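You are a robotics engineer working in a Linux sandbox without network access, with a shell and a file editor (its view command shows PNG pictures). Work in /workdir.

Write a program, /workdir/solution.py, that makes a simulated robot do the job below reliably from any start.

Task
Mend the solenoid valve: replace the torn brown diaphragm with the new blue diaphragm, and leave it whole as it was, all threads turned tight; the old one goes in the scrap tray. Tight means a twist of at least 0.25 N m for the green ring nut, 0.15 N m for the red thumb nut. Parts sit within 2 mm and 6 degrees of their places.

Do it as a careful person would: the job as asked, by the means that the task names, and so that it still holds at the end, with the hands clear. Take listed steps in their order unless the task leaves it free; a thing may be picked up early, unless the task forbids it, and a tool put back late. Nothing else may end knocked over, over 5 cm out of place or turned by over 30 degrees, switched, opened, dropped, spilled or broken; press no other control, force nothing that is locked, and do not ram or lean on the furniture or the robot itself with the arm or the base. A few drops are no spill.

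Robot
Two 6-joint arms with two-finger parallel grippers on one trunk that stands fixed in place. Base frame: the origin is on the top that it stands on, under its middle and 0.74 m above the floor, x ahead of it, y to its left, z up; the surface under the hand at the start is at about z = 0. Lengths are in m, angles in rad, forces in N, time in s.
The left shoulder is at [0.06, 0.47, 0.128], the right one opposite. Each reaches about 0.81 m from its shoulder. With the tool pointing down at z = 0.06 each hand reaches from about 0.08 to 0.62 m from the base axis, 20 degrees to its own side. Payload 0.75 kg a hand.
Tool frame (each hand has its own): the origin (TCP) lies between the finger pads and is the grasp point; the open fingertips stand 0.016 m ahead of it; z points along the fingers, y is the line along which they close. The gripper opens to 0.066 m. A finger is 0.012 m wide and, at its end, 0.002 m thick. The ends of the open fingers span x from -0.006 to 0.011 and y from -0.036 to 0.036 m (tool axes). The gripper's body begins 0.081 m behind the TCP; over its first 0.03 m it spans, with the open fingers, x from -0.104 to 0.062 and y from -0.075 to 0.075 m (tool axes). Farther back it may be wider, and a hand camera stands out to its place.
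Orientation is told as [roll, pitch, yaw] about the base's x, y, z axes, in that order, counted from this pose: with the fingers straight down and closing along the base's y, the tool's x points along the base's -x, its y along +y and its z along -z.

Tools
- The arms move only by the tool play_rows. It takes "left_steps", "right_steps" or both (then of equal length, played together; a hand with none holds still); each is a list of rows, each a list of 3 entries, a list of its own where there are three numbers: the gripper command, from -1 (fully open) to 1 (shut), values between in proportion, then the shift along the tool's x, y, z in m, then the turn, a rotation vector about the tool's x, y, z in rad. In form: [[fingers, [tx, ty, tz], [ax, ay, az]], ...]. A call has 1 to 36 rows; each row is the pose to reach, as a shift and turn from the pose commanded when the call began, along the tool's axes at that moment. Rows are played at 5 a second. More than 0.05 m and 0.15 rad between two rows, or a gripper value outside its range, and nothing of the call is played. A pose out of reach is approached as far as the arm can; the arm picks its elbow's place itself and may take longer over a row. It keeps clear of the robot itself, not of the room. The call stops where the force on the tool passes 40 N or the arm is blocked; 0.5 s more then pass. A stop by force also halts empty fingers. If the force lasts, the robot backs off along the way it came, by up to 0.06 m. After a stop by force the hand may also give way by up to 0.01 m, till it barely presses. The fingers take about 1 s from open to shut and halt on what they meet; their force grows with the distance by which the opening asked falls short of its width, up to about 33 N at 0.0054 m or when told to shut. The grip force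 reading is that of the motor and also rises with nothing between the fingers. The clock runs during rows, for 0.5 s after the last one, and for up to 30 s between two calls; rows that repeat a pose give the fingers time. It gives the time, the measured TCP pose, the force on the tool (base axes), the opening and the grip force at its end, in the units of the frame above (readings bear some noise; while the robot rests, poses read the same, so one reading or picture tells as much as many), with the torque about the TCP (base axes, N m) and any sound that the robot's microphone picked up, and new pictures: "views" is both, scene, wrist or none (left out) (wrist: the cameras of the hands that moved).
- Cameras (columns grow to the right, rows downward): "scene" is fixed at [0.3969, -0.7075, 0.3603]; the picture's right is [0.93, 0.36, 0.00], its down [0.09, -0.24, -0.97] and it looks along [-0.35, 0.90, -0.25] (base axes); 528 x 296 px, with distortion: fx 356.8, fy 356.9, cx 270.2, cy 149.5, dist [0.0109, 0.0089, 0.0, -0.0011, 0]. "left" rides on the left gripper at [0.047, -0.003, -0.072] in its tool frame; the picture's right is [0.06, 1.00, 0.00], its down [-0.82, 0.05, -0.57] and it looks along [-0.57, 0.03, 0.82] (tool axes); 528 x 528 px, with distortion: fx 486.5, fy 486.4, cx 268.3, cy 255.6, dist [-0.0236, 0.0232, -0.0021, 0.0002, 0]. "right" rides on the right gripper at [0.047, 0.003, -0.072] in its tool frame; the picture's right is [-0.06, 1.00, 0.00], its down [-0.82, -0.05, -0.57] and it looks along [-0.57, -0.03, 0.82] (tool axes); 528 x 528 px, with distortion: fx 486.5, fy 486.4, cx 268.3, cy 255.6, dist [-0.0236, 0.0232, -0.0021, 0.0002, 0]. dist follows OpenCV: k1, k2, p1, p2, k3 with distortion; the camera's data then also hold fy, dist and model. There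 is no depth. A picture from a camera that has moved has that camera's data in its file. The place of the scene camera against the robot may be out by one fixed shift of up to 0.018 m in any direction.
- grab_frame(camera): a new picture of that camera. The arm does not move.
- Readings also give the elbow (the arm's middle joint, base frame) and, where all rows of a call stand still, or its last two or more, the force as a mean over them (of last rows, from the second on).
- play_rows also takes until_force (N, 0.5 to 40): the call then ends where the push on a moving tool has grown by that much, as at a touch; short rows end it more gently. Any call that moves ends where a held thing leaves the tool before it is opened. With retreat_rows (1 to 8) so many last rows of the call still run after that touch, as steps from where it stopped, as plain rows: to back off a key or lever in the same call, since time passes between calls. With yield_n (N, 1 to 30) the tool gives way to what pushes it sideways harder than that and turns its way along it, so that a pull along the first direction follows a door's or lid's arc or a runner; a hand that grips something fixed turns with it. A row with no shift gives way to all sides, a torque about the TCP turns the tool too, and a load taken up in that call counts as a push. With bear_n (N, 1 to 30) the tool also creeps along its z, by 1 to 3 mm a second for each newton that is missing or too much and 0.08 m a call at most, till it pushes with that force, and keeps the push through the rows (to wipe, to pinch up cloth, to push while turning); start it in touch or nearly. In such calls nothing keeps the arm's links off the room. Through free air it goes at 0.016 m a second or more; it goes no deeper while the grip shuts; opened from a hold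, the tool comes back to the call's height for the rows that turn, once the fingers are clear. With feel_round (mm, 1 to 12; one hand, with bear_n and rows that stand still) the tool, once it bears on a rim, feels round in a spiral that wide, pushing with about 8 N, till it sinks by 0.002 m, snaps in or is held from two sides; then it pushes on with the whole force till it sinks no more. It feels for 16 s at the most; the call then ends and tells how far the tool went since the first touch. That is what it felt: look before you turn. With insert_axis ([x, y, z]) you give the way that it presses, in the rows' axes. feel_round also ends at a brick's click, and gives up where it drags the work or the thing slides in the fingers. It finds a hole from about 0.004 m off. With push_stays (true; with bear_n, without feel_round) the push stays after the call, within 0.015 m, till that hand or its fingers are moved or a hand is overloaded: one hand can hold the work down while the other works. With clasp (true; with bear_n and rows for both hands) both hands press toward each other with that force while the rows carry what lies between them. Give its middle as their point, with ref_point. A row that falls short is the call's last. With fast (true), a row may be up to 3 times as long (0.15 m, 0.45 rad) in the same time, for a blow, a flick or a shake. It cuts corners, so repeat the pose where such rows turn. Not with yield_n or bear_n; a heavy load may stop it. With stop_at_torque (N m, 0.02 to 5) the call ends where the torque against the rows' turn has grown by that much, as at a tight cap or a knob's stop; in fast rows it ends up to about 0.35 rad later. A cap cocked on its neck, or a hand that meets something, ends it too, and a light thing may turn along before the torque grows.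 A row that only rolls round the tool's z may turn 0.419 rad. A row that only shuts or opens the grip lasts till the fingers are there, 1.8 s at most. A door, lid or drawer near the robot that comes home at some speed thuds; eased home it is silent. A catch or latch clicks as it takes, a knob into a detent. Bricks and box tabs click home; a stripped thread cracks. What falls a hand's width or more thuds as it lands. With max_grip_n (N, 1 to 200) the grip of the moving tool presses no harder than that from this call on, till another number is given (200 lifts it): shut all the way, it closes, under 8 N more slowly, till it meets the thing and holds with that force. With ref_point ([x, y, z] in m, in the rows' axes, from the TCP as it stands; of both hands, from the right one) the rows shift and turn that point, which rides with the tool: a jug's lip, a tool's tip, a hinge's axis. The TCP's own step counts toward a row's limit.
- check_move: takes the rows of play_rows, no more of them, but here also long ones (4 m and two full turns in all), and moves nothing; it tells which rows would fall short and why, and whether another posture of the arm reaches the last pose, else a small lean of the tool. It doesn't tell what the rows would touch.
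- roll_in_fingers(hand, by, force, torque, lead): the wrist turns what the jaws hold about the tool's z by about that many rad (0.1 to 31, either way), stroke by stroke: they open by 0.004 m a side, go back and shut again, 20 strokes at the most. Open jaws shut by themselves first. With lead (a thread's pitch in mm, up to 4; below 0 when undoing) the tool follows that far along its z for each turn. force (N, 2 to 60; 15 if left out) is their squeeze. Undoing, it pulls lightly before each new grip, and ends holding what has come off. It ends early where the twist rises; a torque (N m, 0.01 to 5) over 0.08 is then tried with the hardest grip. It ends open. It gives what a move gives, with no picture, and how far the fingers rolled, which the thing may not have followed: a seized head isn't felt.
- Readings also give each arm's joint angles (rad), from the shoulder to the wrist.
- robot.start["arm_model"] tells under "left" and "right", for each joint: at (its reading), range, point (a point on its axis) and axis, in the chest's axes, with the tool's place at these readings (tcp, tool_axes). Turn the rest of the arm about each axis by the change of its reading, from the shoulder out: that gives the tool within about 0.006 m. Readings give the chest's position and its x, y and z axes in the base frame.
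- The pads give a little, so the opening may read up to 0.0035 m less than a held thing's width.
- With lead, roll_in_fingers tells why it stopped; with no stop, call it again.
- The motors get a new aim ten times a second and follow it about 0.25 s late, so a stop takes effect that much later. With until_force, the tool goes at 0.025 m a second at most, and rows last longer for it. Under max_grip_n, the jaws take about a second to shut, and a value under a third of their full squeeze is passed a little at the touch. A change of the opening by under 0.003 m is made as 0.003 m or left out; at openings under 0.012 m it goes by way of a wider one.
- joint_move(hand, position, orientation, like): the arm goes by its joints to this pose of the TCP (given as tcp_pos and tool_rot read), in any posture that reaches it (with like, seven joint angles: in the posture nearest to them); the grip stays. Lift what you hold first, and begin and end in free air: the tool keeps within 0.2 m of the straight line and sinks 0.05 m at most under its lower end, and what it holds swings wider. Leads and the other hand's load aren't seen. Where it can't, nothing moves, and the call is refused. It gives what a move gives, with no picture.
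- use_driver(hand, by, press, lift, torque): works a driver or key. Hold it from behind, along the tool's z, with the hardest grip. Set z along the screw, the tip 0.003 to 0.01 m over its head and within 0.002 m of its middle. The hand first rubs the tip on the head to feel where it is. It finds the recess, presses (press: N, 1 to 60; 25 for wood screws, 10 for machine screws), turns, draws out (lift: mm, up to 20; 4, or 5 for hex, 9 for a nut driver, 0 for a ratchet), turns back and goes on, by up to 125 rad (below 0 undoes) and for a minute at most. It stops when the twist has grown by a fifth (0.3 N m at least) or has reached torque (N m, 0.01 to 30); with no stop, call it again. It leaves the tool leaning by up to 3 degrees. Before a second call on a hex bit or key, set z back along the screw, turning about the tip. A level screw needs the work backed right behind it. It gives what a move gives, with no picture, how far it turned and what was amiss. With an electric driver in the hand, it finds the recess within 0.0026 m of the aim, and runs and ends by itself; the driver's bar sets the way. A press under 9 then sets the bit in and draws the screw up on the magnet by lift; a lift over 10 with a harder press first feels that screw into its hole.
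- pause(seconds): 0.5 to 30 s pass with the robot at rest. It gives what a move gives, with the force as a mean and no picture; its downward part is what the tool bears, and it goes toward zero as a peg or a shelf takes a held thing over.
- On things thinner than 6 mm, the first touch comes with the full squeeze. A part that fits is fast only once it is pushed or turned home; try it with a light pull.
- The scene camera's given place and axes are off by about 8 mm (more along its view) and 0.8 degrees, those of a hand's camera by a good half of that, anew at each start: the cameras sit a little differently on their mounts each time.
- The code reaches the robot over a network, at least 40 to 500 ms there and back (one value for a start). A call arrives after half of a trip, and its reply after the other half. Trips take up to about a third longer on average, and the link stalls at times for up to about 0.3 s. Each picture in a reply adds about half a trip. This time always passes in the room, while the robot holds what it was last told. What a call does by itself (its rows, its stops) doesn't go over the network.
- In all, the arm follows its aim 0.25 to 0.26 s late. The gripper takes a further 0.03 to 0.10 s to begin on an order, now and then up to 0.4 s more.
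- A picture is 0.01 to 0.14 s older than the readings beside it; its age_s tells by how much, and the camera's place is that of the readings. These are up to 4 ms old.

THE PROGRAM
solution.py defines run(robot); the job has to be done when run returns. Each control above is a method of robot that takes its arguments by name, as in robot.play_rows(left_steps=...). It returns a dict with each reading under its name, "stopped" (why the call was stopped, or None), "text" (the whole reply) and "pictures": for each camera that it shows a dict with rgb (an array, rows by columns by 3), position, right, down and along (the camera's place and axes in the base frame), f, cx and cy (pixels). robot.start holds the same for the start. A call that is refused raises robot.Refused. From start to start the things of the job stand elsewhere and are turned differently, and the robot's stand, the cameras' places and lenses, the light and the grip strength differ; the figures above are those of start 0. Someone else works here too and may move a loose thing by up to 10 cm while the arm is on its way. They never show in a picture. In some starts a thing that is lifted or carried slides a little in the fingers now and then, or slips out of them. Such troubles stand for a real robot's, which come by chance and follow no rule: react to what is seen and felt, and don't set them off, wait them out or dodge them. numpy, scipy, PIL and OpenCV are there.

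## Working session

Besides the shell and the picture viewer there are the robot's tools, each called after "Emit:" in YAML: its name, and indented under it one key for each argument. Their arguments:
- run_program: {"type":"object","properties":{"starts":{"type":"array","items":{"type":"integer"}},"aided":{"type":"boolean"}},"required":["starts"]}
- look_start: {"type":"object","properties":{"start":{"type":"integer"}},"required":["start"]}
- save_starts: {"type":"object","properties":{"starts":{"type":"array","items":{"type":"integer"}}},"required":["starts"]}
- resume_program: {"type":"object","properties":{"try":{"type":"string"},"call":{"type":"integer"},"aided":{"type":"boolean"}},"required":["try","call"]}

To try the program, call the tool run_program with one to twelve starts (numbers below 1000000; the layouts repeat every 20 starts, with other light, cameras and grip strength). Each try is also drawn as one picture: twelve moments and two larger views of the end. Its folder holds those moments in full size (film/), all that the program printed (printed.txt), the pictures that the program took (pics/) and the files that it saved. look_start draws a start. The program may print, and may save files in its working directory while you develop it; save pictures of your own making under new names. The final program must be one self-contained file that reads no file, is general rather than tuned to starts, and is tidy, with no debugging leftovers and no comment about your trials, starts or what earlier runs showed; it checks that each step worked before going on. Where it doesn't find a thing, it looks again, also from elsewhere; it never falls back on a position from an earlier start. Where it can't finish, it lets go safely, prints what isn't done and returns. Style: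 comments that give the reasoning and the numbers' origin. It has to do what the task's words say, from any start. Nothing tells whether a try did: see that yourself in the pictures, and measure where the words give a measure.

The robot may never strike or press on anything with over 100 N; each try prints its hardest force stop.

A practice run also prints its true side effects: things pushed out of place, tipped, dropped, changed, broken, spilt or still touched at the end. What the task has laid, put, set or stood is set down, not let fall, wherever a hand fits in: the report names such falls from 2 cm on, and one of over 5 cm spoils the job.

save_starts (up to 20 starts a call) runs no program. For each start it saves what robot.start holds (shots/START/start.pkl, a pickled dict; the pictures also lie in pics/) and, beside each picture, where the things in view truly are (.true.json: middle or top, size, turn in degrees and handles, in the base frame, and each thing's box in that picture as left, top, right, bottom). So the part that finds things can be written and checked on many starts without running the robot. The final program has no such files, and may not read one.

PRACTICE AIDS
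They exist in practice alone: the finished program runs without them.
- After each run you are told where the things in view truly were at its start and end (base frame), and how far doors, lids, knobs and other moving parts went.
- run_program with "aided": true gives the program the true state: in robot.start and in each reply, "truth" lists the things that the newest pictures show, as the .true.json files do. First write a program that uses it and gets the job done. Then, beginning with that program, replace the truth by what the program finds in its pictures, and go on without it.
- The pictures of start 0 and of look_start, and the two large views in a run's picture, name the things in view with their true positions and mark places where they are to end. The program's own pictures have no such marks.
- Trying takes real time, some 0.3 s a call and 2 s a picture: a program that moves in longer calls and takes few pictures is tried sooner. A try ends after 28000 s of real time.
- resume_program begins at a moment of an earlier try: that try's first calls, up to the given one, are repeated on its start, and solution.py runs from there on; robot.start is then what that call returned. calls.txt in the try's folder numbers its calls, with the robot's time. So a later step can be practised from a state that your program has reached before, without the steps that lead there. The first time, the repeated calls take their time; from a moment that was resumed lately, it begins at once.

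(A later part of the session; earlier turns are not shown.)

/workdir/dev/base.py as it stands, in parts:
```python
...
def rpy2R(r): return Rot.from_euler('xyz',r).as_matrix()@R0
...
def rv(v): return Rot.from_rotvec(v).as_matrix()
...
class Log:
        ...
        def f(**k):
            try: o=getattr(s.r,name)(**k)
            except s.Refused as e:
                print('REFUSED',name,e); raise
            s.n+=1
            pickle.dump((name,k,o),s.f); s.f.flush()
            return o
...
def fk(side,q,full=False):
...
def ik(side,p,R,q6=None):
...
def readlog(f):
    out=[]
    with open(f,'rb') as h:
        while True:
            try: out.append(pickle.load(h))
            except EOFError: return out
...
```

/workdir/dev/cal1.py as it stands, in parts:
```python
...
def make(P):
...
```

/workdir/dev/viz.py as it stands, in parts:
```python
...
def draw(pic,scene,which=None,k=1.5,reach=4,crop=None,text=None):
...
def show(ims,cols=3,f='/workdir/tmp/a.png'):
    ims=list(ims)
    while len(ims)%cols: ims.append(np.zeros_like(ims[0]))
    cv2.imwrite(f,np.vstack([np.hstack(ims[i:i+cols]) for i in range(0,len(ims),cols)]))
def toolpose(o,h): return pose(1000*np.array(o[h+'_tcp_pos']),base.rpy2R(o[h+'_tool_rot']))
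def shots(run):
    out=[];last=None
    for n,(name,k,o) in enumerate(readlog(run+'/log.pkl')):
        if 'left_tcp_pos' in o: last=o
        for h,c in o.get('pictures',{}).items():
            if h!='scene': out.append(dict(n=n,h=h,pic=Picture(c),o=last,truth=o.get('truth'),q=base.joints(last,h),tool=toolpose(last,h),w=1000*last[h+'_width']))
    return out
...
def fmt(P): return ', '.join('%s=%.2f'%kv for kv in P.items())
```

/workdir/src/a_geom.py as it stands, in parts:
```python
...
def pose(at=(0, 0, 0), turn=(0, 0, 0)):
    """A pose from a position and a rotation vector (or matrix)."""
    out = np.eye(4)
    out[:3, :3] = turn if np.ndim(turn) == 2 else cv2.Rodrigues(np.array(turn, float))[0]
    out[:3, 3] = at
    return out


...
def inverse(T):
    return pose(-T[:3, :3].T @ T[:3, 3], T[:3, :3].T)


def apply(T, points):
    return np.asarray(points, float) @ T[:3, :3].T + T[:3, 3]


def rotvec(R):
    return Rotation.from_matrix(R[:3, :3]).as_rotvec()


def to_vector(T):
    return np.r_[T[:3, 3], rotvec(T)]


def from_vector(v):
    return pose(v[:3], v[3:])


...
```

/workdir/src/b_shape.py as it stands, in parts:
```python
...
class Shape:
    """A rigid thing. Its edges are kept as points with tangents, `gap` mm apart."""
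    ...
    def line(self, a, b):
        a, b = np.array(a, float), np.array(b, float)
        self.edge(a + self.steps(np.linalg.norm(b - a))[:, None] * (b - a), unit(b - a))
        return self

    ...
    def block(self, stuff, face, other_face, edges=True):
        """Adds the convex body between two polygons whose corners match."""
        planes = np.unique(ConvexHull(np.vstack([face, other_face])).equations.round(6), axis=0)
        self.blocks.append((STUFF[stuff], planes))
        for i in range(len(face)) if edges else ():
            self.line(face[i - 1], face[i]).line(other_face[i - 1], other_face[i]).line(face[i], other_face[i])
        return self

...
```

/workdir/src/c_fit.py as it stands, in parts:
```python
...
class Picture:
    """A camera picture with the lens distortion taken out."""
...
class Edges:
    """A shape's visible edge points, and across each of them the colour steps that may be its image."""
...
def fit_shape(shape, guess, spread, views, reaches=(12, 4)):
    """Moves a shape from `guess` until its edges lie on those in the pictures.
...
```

```bash
cd /workdir; cat > dev/cal3.py <<'E'
from cal1 import *
from scipy.optimize import least_squares
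P,items=pickle.load(open('tmp/items3.pkl','rb'))
V=pose((250,0,0),(0,0,-np.pi/2))
def grav(h,q):
    p,R,J=base.fk(h,q,True)
    # torque of a unit weight at the hand (0.1 m behind tcp)
    c=-0.1*R[:,2]
    return J.T@np.r_[0,0,-1,np.cross(c,[0,0,-1])]
def model(x,s,M0):
    g=grav(s['h'],s['q'])
    p,R=base.fk(s['h'],s['q']+x[:6]+x[12:18]*g+x[18:24]*np.tanh(g/0.003))
    return from_vector(x[24:30])@pose(p*1e3,R)@M0@from_vector(x[6:12])
for run in ('runs/006_start1','runs/006_start12'):
  for h in ('left','right'):
    I=[s for s in items if s['run']==run and s['h']==h]
    M0=inverse(I[0]['tool'])@I[0]['pic'].told_pose
    sd=np.r_[[.05]*6,[5]*3,[.01]*3,[.3]*6,[.02]*6,[.01]*3,[1e-5]*3]
    def err(x):
        out=[]
        for s in I:
            M=M0@from_vector(x[6:12])
            A=model(x,s,M0)@inverse(M); B=V@inverse(s['T'])@inverse(M)
            out.append(np.r_[B[:3,3]-A[:3,3],rotvec(B@inverse(A))/DEG])
        return np.array(out)
    r=least_squares(lambda x:np.r_[(err(x)/[.4,.4,.4,.15,.15,.15]).ravel(),x/sd],np.zeros(30),x_scale=sd,loss='soft_l1')
    x=r.x; print(run,h,'off',np.round(x[:6]/DEG,2),'mount',np.round(x[6:9],1),np.round(x[9:12]/DEG,2),'\n  comp',np.round(x[12:18],3),'lash',np.round(x[18:24]/DEG,2))
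    E=err(x); print('  rms',np.round(np.sqrt((E**2).mean(0)),2))
    if run.endswith('t1'):
        for s,e in zip(I,E): print('   ',s['n'],np.round(e,1),'%.2f'%s['fit'].score,np.round(grav(h,s['q'])[3:5],3))
E
python dev/cal3.py
```

```text
runs/006_start1 left off [-1.6  -0.51 -0.22  3.12  0.9   2.88] mount [-4.6  6.6 -3. ] [ 0.19 -0.07 -0.1 ] 
  comp [ 0.     0.003  0.033 -0.03  -0.024 -0.   ] lash [ 0.   -0.08 -0.04  0.04 -0.02 -0.  ]
  rms [0.76 0.29 0.33 0.12 0.18 0.09]
    3 [ 1.5  0.2 -0.1 -0.   0.1 -0.1] 0.94 [-0.    -0.003]
    9 [-0.7  0.4 -0.7 -0.   0.  -0.1] 0.77 [ 0.    -0.001]
    10 [-0.6  0.2 -0.4 -0.1 -0.   0.1] 0.85 [-0.    -0.002]
    11 [-0.7 -0.1  0.2 -0.  -0.   0.1] 0.93 [-0.    -0.005]
    12 [-0.8 -0.1  0.1  0.1 -0.   0. ] 0.96 [-0.    -0.003]
    13 [-0.3 -0.4  0.3  0.1  0.1  0. ] 0.90 [-0.    -0.005]
    14 [ 0.4 -0.3 -0.2  0.1  0.1  0. ] 0.92 [-0.    -0.002]
    15 [ 0.7  0.1  0.5 -0.1  0.1  0.1] 0.87 [-0.    -0.005]
    17 [ 0.3 -0.1 -0.   0.2  0.1 -0.1] 0.91 [-0.021 -0.012]
    18 [-0.1  0.2  0.   0.2 -0.2 -0.1] 0.91 [-0.012 -0.032]
    19 [-0.  -0.2 -0.1 -0.  -0.3 -0. ] 0.90 [ 0.013 -0.043]
    20 [ 1.1 -0.2  0.3 -0.1 -0.1 -0. ] 0.75 [ 0.003 -0.006]
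    21 [ 1.2  0.2 -0.2 -0.1  0.2  0.1] 0.92 [-0.007  0.011]
    22 [ 1.2  0.5 -0.1 -0.1  0.2 -0.1] 0.94 [0.01 0.03]
    23 [-0.3  0.7  0.5 -0.2  0.  -0.2] 0.85 [0.022 0.008]
    24 [ 0.7 -0.   0.2 -0.3  0.2 -0.2] 0.88 [0.027 0.027]
    25 [ 0.1 -0.3 -0.6  0.   0.5 -0.1] 0.62 [-0.037  0.011]
runs/006_start1 right off [-0.01  1.25 -1.82 -1.71  1.54 -0.84] mount [ 1.6 -3.5  2.4] [-0.13  0.07 -0.01] 
  comp [ 0.    -0.022  0.099 -0.053 -0.128 -0.   ] lash [ 0.    0.19 -0.25 -0.02  0.04 -0.  ]
  rms [0.91 0.75 0.5  0.12 0.11 0.06]
    29 [ 0.6 -0.5 -0.1  0.2 -0.   0. ] 0.89 [ 0.    -0.002]
    35 [ 0.5 -0.1 -0.2 -0.2  0.   0.1] 0.76 [ 0.    -0.002]
    36 [-0.3  0.   0.4 -0.1  0.   0.1] 0.83 [-0.    -0.002]
    37 [-0.5  0.5  0.3 -0.1  0.1  0.1] 0.89 [ 0.    -0.005]
    38 [-0.5  0.7  0.  -0.1 -0.   0. ] 0.95 [ 0.    -0.002]
    39 [-0.   1.1 -0.1 -0.1  0.   0.1] 0.92 [-0.    -0.005]
    40 [-0.1  1.1 -0.  -0.1 -0.   0.1] 0.96 [ 0.    -0.002]
    41 [ 0.6  0.9  0.  -0.1 -0.1  0.1] 0.93 [ 0.    -0.004]
    43 [ 0.3  0.   0.3 -0.1 -0.1 -0. ] 0.94 [-0.021 -0.012]
    44 [ 0.  -0.1  0.  -0.2 -0.1 -0. ] 0.93 [-0.012 -0.031]
    45 [-0.  -0.4 -0.1 -0.1 -0.1  0.1] 0.87 [ 0.013 -0.043]
    46 [-0.5  0.1  1.2 -0.1 -0.1 -0. ] 0.67 [ 0.004 -0.006]
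    47 [-0.1  0.4  0.   0.2 -0.   0. ] 0.90 [-0.007  0.011]
    48 [ 1.9 -1.1 -0.8  0.1  0.1 -0.1] 0.92 [0.01 0.03]
    49 [ 1.  -0.5 -0.4  0.1  0.2  0. ] 0.89 [0.023 0.008]
    50 [ 2.7 -1.1 -0.8  0.2  0.3 -0.1] 0.87 [0.027 0.027]
    51 [ 0.1  1.6  0.9  0.  -0.  -0. ] 0.68 [-0.036  0.011]
runs/006_start12 left off [-0.62  0.9  -2.65 -1.55  2.49  1.43] mount [-2.4  4.6 -6.5] [0.4  0.42 0.22] 
  comp [-0.    -0.024  0.136 -0.187 -0.139 -0.   ] lash [ 0.    0.14 -0.32 -0.02  0.04 -0.  ]
  rms [1.   1.11 0.7  0.32 0.37 0.15]
runs/006_start12 right off [ 0.28  1.09 -3.03 -2.86  2.05 -2.7 ] mount [-1.5  1.8 -8.6] [-0.64  0.08 -0.02] 
  comp [-0.    -0.017  0.155 -0.059 -0.128 -0.   ] lash [-0.    0.16 -0.35 -0.08  0.05  0.  ]
  rms [0.78 0.77 0.52 0.2  0.17 0.06]
```

```bash
cd /workdir; cat > dev/t.py <<'E'
from cal1 import *
P,items=pickle.load(open('tmp/items3.pkl','rb'))
S=make(P)
show([draw(s['pic'],[(S,s['T'])]+s['fing'],[0],2,crop=(100,100,380,420)) for s in (items[28],items[62])],2)
E
python dev/t.py
```

```text
(no output)
```

View /workdir/tmp/a.png

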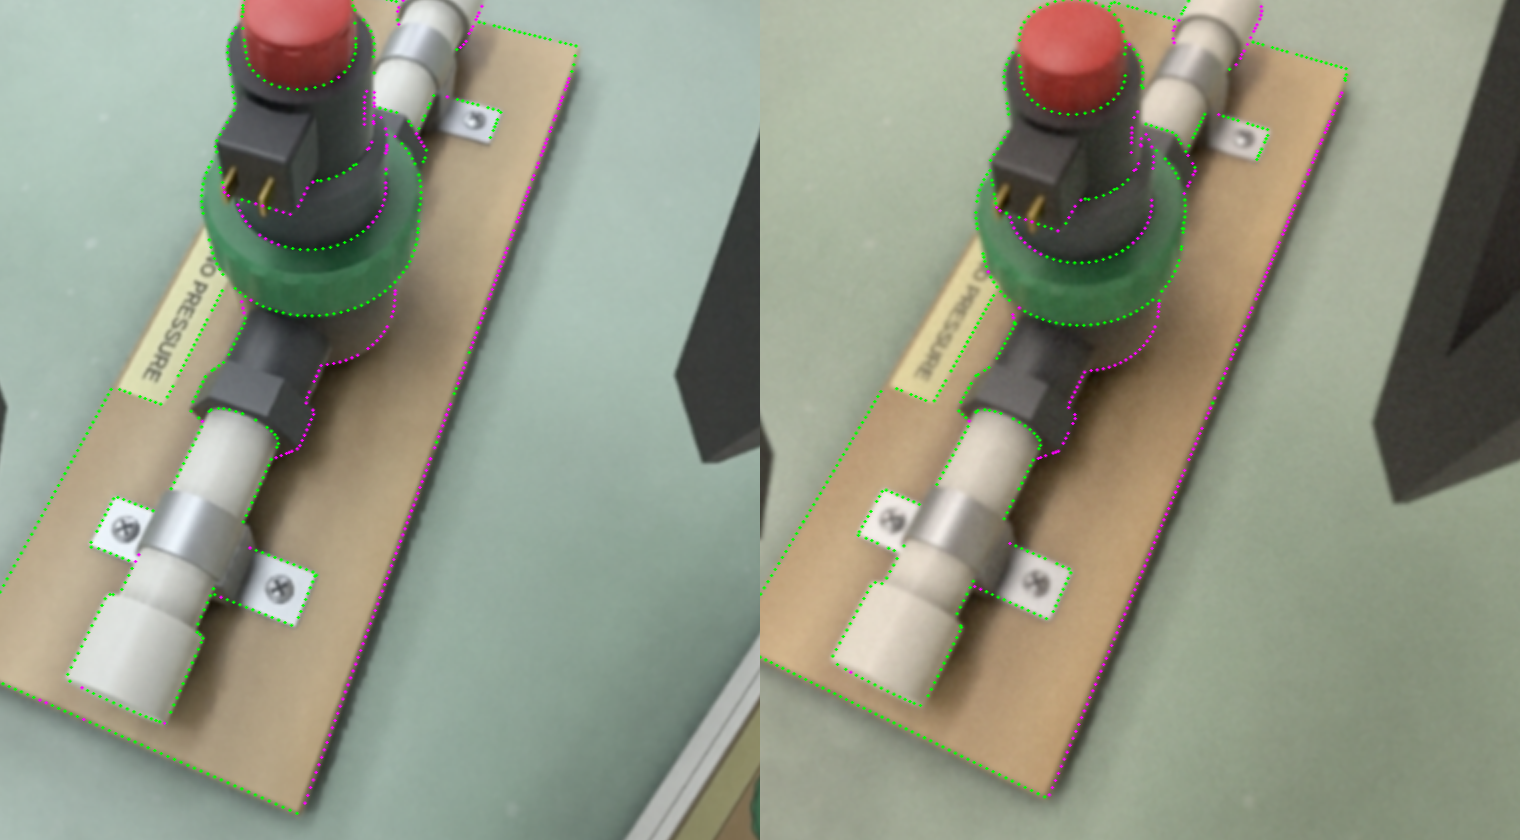

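```bash
cd /workdir; cat > dev/cal4.py <<'E'
from viz import *
from types import SimpleNamespace as NS
def fingers(P,w):
    p=NS(**P); S=Shape(0.7)
    for s in (-1,1):
        tip=[(p.xb,p.yi,p.zb),(p.xf,p.yi2,p.zt),(p.xf,p.yo,p.zt),(p.xb,p.yo,p.zb)]
        top=[(p.Xb,p.Yb,-60),(p.Xf,p.Yf,-36),(p.Xo,p.Yo,-36),(p.Xb,30,-60)]
        tip,top=[[(x,s*(w/2+y),z) for x,y,z in f] for f in (tip,top)]
        S.block('finger',tip,top,edges=False)
        for a,b in ((tip[0],top[0]),(tip[1],top[1]),(tip[2],top[2]),(tip[0],tip[1]),(tip[1],tip[2])): S.line(a,b)
    return S
PF=dict(xb=-5,xf=5,yi=0,yi2=0,yo=2,zt=16,zb=16,Xb=-36,Yb=9,Xf=17,Yf=6,Xo=17,Yo=25)
def fb(PF,cams,free,reach,iters):
    for it in range(iters):
        H=np.eye(len(free))/3**2; g=np.zeros(len(free)); sc=[]
        for c in cams:
            sd=np.array([3,3,4,.005,.005,.005])
            Hp=np.diag(1/sd**2)*3; gp=-Hp@to_vector(inverse(c['M0'])@c['M']); B=np.zeros((len(free),6))
            for s in c['shots']:
                S=fingers(PF,s['w']); T=inverse(c['M']); e=Edges(s['pic'],S,T,[],reach)
                A=[]
                for k in free:
                    p1=fingers({**PF,k:PF[k]+1e-3},s['w']).points
                    A.append((((p1-S.points)[e.index]/1e-3)*e.jacobian[:,:3]).sum(1) if len(p1)==len(S.points) else np.zeros(e.count))
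                A=np.array(A).T
                pull=e.jacobian[:,:3]@T[:3,:3].T; J=-np.c_[pull,np.cross(apply(T,e.points),pull)]
                sh=e.weight*np.exp(-0.5*(e.offset/(reach/2.5))**2); sh/=sh.sum(1,keepdims=True)+0.1
                w=sh.sum(1); r=(sh*e.offset).sum(1); sc.append(((e.weight>0.25)&(abs(e.offset)<1.2)).any(1).mean())
                Hp+=J.T@(J*w[:,None]); gp+=J.T@r; B+=A.T@(J*w[:,None]); H+=A.T@(A*w[:,None]); g+=A.T@r
            H-=B@np.linalg.solve(Hp,B.T); g-=B@np.linalg.solve(Hp,gp); c['s']=(Hp,gp,B)
        d=np.linalg.solve(H,g)
        for k,x in zip(free,d): PF[k]+=x
        for c in cams:
            Hp,gp,B=c['s']; c['M']=c['M']@from_vector(np.linalg.solve(Hp,gp-B.T@d))
        print(reach,'%.2f %.2f step %.2f'%(np.mean(sc),min(sc),abs(d).max()))
if __name__=='__main__':
    cams=[]
    for run in ('runs/006_start1','runs/006_start12'):
        A=shots(run)
        for h,ns in (('left',(0,3,4,5,6)),('right',(0,29,30,31,32))):
            I=[s for s in A if s['h']==h and s['n'] in ns]
            M0=inverse(I[0]['tool'])@I[0]['pic'].told_pose
            cams.append(dict(shots=I,M0=M0,M=M0,h=h)); print([s['w'] for s in I])
    for st in range(20):
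        if st in (1,12): continue
        o=pickle.load(open(f'shots/{st}/start.pkl','rb'))
        for h in ('left','right'):
            pic=Picture(o['pictures'][h]); M0=inverse(toolpose(o,h))@pic.told_pose
            cams.append(dict(shots=[dict(pic=pic,w=1000*o[h+'_width'])],M0=M0,M=M0,h=h))
    for c in cams:
        s=c['shots'][0]; f=fit_shape(fingers(PF,s['w']),np.eye(4),[3,3,4,.003,.003,.003],[(s['pic'],c['M0'],[])],(70,30,12)); c['M']=inverse(f.pose)@c['M0']
    free=[k for k in PF if k not in('zt',)]
    fb(PF,cams[:8],free,30,3); fb(PF,cams[:8],free,12,3); fb(PF,cams,free,12,2); fb(PF,cams,free,4,3)
    print(fmt(PF))
    D=np.array([np.r_[c['M'][:3,3]-c['M0'][:3,3],to_vector(inverse(c['M0'])@c['M'])*[1,1,1,57.3,57.3,57.3]] for c in cams]); print(np.round(D[:4],2)); print(D[::2].mean(0),D[1::2].mean(0),D.std(0),sep='\n')
    pickle.dump((PF,cams),open('tmp/cams.pkl','wb'))
    c=cams[0]; show([draw(s['pic'],[(fingers(PF,s['w']),inverse(c['M']))],None,1) for s in c['shots'][2:5]])
E
time python dev/cal4.py
```

```text
[66.10000000000001, 66.10000000000001, 45.900000000000006, 26.0, 10.1]
[66.10000000000001, 66.10000000000001, 45.900000000000006, 26.0, 10.1]
[66.10000000000001, 66.10000000000001, 45.900000000000006, 26.0, 10.1]
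[66.10000000000001, 66.10000000000001, 45.900000000000006, 26.0, 10.1]
30 0.63 0.21 step 8.55
30 0.59 0.10 step 8.84
30 0.53 0.09 step 6.61
12 0.44 0.11 step 5.26
12 0.74 0.43 step 4.33
12 0.73 0.30 step 13.12
12 0.40 0.00 step 6.17
12 0.42 0.00 step 4.02
4 0.86 0.25 step 1.57
4 0.93 0.31 step 0.23
4 0.94 0.32 step 0.11
xb=-0.64, xf=9.30, yi=-0.14, yi2=-0.04, yo=1.52, zt=16.00, zb=15.84, Xb=-28.45, Yb=7.66, Xf=23.37, Yf=28.42, Xo=13.94, Yo=21.64
[[-2.89 -4.94 -6.57 -5.1   5.9  -3.89  0.24  0.09  0.  ]
 [ 2.33  2.    5.92  1.86 -5.4   3.44 -0.02  0.11 -0.24]
 [ 1.52 -3.57 -5.85 -3.48  1.93 -5.79  0.34  0.56  0.44]
 [ 4.93 -0.03 -5.93 -0.32 -0.62 -7.68 -0.41 -0.06  0.03]]
[ 0.149  -2.168  -0.0693 -2.1548 -0.1893 -0.2165  0.0797  0.0968  0.0587]
[-0.0909  0.4135 -0.0618  0.4179  0.0911 -0.0131 -0.0858  0.0168  0.0193]
[3.3287 2.544  4.8484 2.5594 2.8065 5.1611 0.1916 0.1516 0.2346]
real	0m9.854s
user	0m9.260s
sys	0m0.911s
```

View /workdir/tmp/a.png

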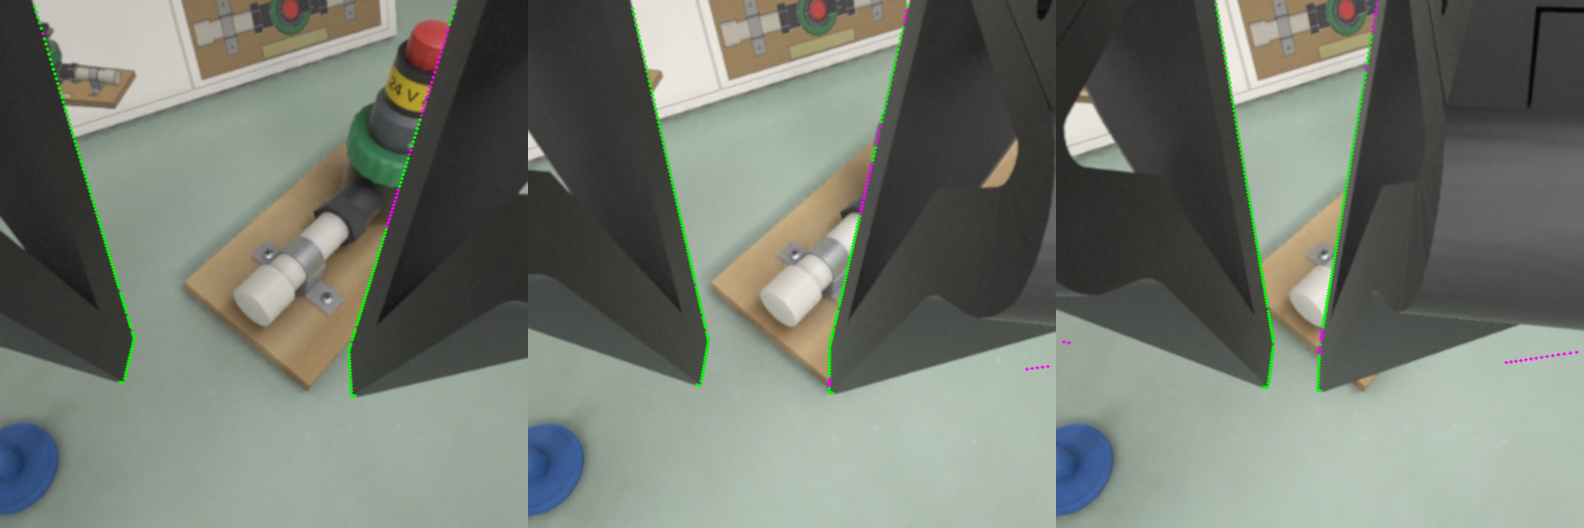

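```bash
cd /workdir; python - <<'E'
s=open('dev/cal4.py').read()
s=s.replace("(p.Xf,p.Yf,-36),(p.Xo,p.Yo,-36)","(p.Xo,p.yi+(p.Yb-p.yi)*52/76,-36),(p.Xo,p.Yo,-36)")
s=s.replace("PF=dict(xb=-5,xf=5,yi=0,yi2=0,yo=2,zt=16,zb=16,Xb=-36,Yb=9,Xf=17,Yf=6,Xo=17,Yo=25)","PF=dict(xb=-0.6,xf=9.3,yi=0,yi2=0,yo=1.5,zt=16,zb=16,Xb=-28.4,Yb=7.7,Xo=16,Yo=23)")
open('dev/cal4.py','w').write(s)
E
python dev/cal4.py | tail -11
cat > dev/cal5.py <<'E'
from cal1 import *
import cal4
from scipy.optimize import least_squares
P,items=pickle.load(open('tmp/items3.pkl','rb'))
PF,cams=pickle.load(open('tmp/cams.pkl','rb'))
V=pose((250,0,0),(0,0,-np.pi/2))
def grav(h,q):
    p,R,J=base.fk(h,q,True); c=-0.1*R[:,2]
    return J.T@np.r_[0,0,-1,np.cross(c,[0,0,-1])]
sets=[[s for s in items if s['run']==run and s['h']==h and s['fit'].score>0.7] for run in ('runs/006_start1','runs/006_start12') for h in ('left','right')]
for I in sets:
    for s in I: s['g']=grav(s['h'],s['q']); s['L']=np.linalg.cholesky(np.linalg.inv(np.linalg.inv(s['fit'].information)+np.diag([.3,.3,.3,.001,.001,.001])**2)).T
sd=np.r_[[3,3,3,.01,.01,.01],np.tile(np.r_[[.05]*6,[.2]*6],4)]
def err(x):
    out=[]
    for i,I in enumerate(sets):
        y=x[6+12*i:18+12*i]
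        for s in I:
            p,R=base.fk(s['h'],s['q']+y[:6]+y[6:]*s['g'])
            out.append(s['L']@to_vector(inverse(V)@pose(p*1e3,R)@from_vector(x[:6])@cams[i]['M']@s['T']))
    return np.array(out)
r=least_squares(lambda x:np.r_[err(x).ravel(),x/sd],np.zeros(len(sd)),x_scale=sd,loss='soft_l1')
print(r.x[:6]*[1,1,1,57.3,57.3,57.3],np.sqrt(np.diag(np.linalg.inv(r.jac.T@r.jac)))[:6]*[1,1,1,57.3,57.3,57.3]); print(r.x[6:].reshape(4,-1)); print(np.sqrt((err(r.x)**2).mean(0)))
E
python dev/cal5.py
```

```text
4 0.94 0.78 step 0.77
4 0.96 0.82 step 0.10
4 0.96 0.82 step 0.01
xb=-0.37, xf=9.46, yi=-0.15, yi2=0.02, yo=1.55, zt=16.00, zb=15.66, Xb=-28.07, Yb=7.62, Xo=19.65, Yo=24.79
[[-2.71 -5.06 -6.83 -5.21  5.89 -4.2   0.3   0.16 -0.06]
 [ 2.59  2.    5.75  1.84 -5.51  3.15 -0.02  0.11 -0.18]
 [ 1.71 -3.73 -6.13 -3.62  1.93 -6.12  0.39  0.64  0.36]
 [ 5.32  0.08 -5.87 -0.23 -0.98 -7.86 -0.51 -0.12  0.1 ]]
[ 0.3899 -2.3522 -0.2493 -2.3243 -0.2915 -0.5085  0.0881  0.1959  0.0013]
[-0.3165  0.2593  0.0717  0.2771  0.2058  0.2312 -0.0987 -0.0844  0.108 ]
[3.7857 2.2326 4.8613 2.2519 3.0594 5.3435 0.2113 0.2441 0.2674]
[-1.4749  0.2045 -1.2198  0.0541 -0.1136 -0.2415] [0.1091 0.1067 0.3074 0.0218 0.0216 0.6098]
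[[-0.0281 -0.0108 -0.0044  0.0555  0.0109  0.0454  0.      0.0042  0.0495 -0.0162 -0.1145  0.    ]
 [-0.0016  0.0216 -0.0313 -0.0288  0.0285 -0.0092  0.     -0.0171  0.078   0.0465 -0.0746 -0.    ]
 [-0.0117  0.0188 -0.0538 -0.0249  0.0475  0.0219  0.     -0.02    0.1208  0.0109 -0.1385  0.    ]
 [ 0.0033  0.0216 -0.0529 -0.0474  0.0376 -0.0474  0.     -0.0165  0.1241  0.0132 -0.1063  0.    ]]
[2.2228 2.8563 1.4691 2.5791 1.8942 1.7366]
```

```bash
cd /workdir; cat > dev/an2.py <<'E'
import sys; sys.path.insert(0,'/workdir/dev')
from base import *
def grav(h,q):
    p,R,J=fk(h,q,True); c=-0.1*R[:,2]
    return J.T@np.r_[0,0,-1,np.cross(c,[0,0,-1])]
for run in sys.argv[1:]:
  L=readlog(run+'/log.pkl'); cmd={}; D={'left':[],'right':[]}
  for n,(name,k,o) in enumerate(L):
    if name=='joint_move':
        h=k['hand']; cmd[h]=(np.array(k['position']),rpy2R(k['orientation'])); continue
    elif name=='play_rows':
        h='left' if 'left_steps' in k else 'right'; rows=k[h+'_steps']; p,R=cmd[h]
        Q=[ik(h,p,R)]+[ik(h,p+R@r[1],R@rv(r[2])) for r in rows]; r=rows[-1]; cmd[h]=(p+R@r[1],R@rv(r[2]))
    else: continue
    dq=np.diff(Q,axis=0); dq=dq[abs(dq).max(1)>1e-6]
    if not len(dq): continue
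    q=ik(h,np.array(o[h+'_tcp_pos']),rpy2R(o[h+'_tool_rot']))
    p,R,J=fk(h,q,True)
    D[h].append((q-Q[-1],dq[-3:].sum(0),grav(h,q),J,np.r_[o[h+'_ft_force'],o[h+'_moment']]))
  for h in D:
    if not D[h]: continue
    E,M,G,J,F=[np.array(x) for x in zip(*D[h])]
    print(run,h)
    for j in range(6):
        s=''
        for sg in (1,-1):
            m=(sg*M[:,j]>(0.04 if j in(1,2) else 0.015))&(abs(E).max(1)<0.07)
            if m.sum(): s+=' | %+d n=%d lag %.1f sd %.1f g %.2f'%(sg,m.sum(),E[m,j].mean()*1e3,E[m,j].std()*1e3,G[m,j].mean())
        print('  ',j,s)
    m=abs(E).max(1)<0.07
    tau=np.einsum('nij,ni->nj',J,F)
    for j in range(6):
        A=np.c_[E[m],G[m,1:5],np.ones(m.sum())]; c=np.linalg.lstsq(A,tau[m,j],rcond=None)[0]; print('    tau',j,np.round(c,1),np.round((A@c-tau[m,j]).std(),2))
E
python dev/an2.py runs/006_start1 runs/006_start12
```

```text
runs/006_start1 left
   0  | +1 n=4 lag -1.4 sd 4.6 g 0.00 | -1 n=3 lag 4.6 sd 1.6 g 0.00
   1  | +1 n=4 lag 4.1 sd 4.1 g 0.45 | -1 n=6 lag 36.0 sd 5.1 g 0.39
   2  | +1 n=9 lag -3.0 sd 8.8 g 0.29 | -1 n=9 lag 10.2 sd 8.9 g 0.29
   3  | +1 n=4 lag -3.8 sd 2.1 g -0.02 | -1 n=5 lag 3.5 sd 3.4 g -0.00
   4  | +1 n=9 lag -1.9 sd 6.9 g -0.00 | -1 n=8 lag 4.5 sd 6.7 g 0.00
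   5  | +1 n=12 lag -2.8 sd 5.1 g 0.00 | -1 n=8 lag 6.8 sd 2.7 g -0.00
    tau 0 [109.2  27.  126.8 110.2 162.2 -21.8  -4.7 -28.6 -19.7  -3.7   9.2] 0.49
    tau 1 [ 212.1 -133.9 -230.4  165.9 -375.3  -25.2   15.2 -128.   -18.4  159.5   35.7] 1.19
    tau 2 [ 326.4 -373.4 -305.8  386.8 -476.1  -54.9   31.2  -96.9  -79.2  142.2   24.5] 2.01
    tau 3 [ 33.9  -2.7   0.6  -3.4  -5.8 -18.    0.1  20.6  15.2 -23.3  -6.1] 0.07
    tau 4 [ 255.3 -288.7 -327.4  211.3 -434.6  -38.1   22.9  -97.7  -28.9  135.3   26.6] 1.29
    tau 5 [ 9.4 -0.4 -0.3  9.9 -0.4  1.8 -0.1  0.9  0.7 -0.  -0.2] 0.02
runs/006_start1 right
   0  | +1 n=5 lag -4.6 sd 1.4 g 0.00 | -1 n=3 lag 5.2 sd 0.8 g 0.00
   1  | +1 n=5 lag 6.2 sd 6.4 g 0.43 | -1 n=6 lag 37.1 sd 6.3 g 0.39
   2  | +1 n=9 lag -5.1 sd 6.2 g 0.29 | -1 n=10 lag 10.0 sd 9.9 g 0.30
   3  | +1 n=4 lag -5.3 sd 2.9 g -0.02 | -1 n=6 lag 2.0 sd 4.6 g -0.01
   4  | +1 n=9 lag -2.0 sd 5.6 g -0.00 | -1 n=9 lag 6.6 sd 4.3 g 0.01
   5  | +1 n=12 lag -3.1 sd 3.2 g -0.00 | -1 n=7 lag 5.0 sd 2.0 g -0.00
    tau 0 [114.1   6.8  45.8  54.7  85.5  19.6   0.6 -27.9 -26.5  24.    7.5] 0.21
    tau 1 [ 125.7  -83.1  -88.9   81.1 -175.2  -99.6   -0.8   16.9  -18.2  -12.2   -1.3] 0.86
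    tau 2 [ 338.9 -369.4 -386.4  205.2 -508.2 -151.4    7.7  197.2  -27.4 -166.3  -50. ] 1.4
    tau 3 [ -6.7  -3.  -24.3  -5.3 -22.5   4.1   1.7   0.3   0.1   1.5  -0.8] 0.11
    tau 4 [ 127.8 -260.3 -270.4  115.8 -335.2  -44.8    7.1   69.5  -15.5  -50.5  -15.8] 1.02
    tau 5 [-4.2  1.2  2.5  4.9  4.2 10.3  0.2 -0.6  0.1  2.4  0. ] 0.02
runs/006_start12 left
   0  | +1 n=4 lag -0.6 sd 2.4 g 0.00 | -1 n=3 lag 4.5 sd 3.5 g 0.00
   1  | +1 n=4 lag 5.6 sd 6.2 g 0.45 | -1 n=6 lag 35.4 sd 6.2 g 0.39
   2  | +1 n=9 lag -2.4 sd 4.4 g 0.29 | -1 n=9 lag 12.9 sd 8.9 g 0.29
   3  | +1 n=4 lag -3.4 sd 0.7 g -0.02 | -1 n=5 lag 2.0 sd 1.3 g -0.00
   4  | +1 n=9 lag -2.9 sd 6.1 g -0.00 | -1 n=8 lag 5.8 sd 5.5 g 0.00
   5  | +1 n=12 lag -5.2 sd 3.1 g 0.00 | -1 n=8 lag 7.4 sd 2.7 g -0.00
    tau 0 [367.2  16.1 -44.   -8.9 -98.8 -21.7  -0.5 -24.2 -12.3   3.9   7.1] 0.29
    tau 1 [-250.3  -43.3  166.2   21.3  149.3  -13.7    1.8  -67.8  -21.2   54.5   20.2] 0.96
    tau 2 [  64.7 -282.7   95.9  184.8  113.1  -79.6    8.    80.4  -54.9 -132.   -21. ] 1.49
    tau 3 [-16.5  -3.4 -10.1  -8.9  -9.4   0.8  -0.2   9.6   8.1 -10.6  -2.7] 0.1
    tau 4 [-100.3 -218.2   12.5   90.7   37.5  -31.6    6.   -42.7  -32.9   11.4   15. ] 0.94
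    tau 5 [-14.8   1.9   6.2   0.4   6.3   9.3   0.5  -6.6  -0.8   8.2   1.7] 0.03
runs/006_start12 right
   0  | +1 n=5 lag 0.3 sd 3.7 g 0.00 | -1 n=3 lag 2.9 sd 2.7 g 0.00
   1  | +1 n=5 lag 1.6 sd 4.2 g 0.43 | -1 n=6 lag 34.7 sd 5.9 g 0.39
   2  | +1 n=9 lag 0.9 sd 8.0 g 0.29 | -1 n=10 lag 19.5 sd 6.2 g 0.30
   3  | +1 n=4 lag -2.4 sd 1.9 g -0.02 | -1 n=6 lag 3.3 sd 3.6 g -0.01
   4  | +1 n=9 lag -6.4 sd 4.1 g -0.00 | -1 n=9 lag 2.1 sd 5.7 g 0.01
   5  | +1 n=12 lag -2.8 sd 4.9 g 0.00 | -1 n=7 lag 3.2 sd 4.4 g -0.00
    tau 0 [ 81.7  20.6  46.3 144.7  64.2  61.2   1.2 -77.1 -32.1  83.8  21.2] 0.42
    tau 1 [-305.9   21.9  241.4  170.4  221.6  233.9   -1.7 -135.6  -30.2  132.5   38.9] 0.78
    tau 2 [-413.8 -126.6  471.9  531.6  610.1  405.2    7.3 -200.   -69.2  188.9   54.4] 1.18
    tau 3 [17.6  1.7 -3.4  8.4 -3.9 -2.3  0.5  4.8  7.  -9.4 -1.7] 0.12
    tau 4 [-313.3 -116.   256.2  287.6  348.   276.1    6.6 -165.   -42.9  155.4   45.9] 0.83
    tau 5 [ -0.1  -1.7  -7.7  -1.3 -12.3  -3.5  -0.4   4.2   0.7  -3.7  -1. ] 0.02
```

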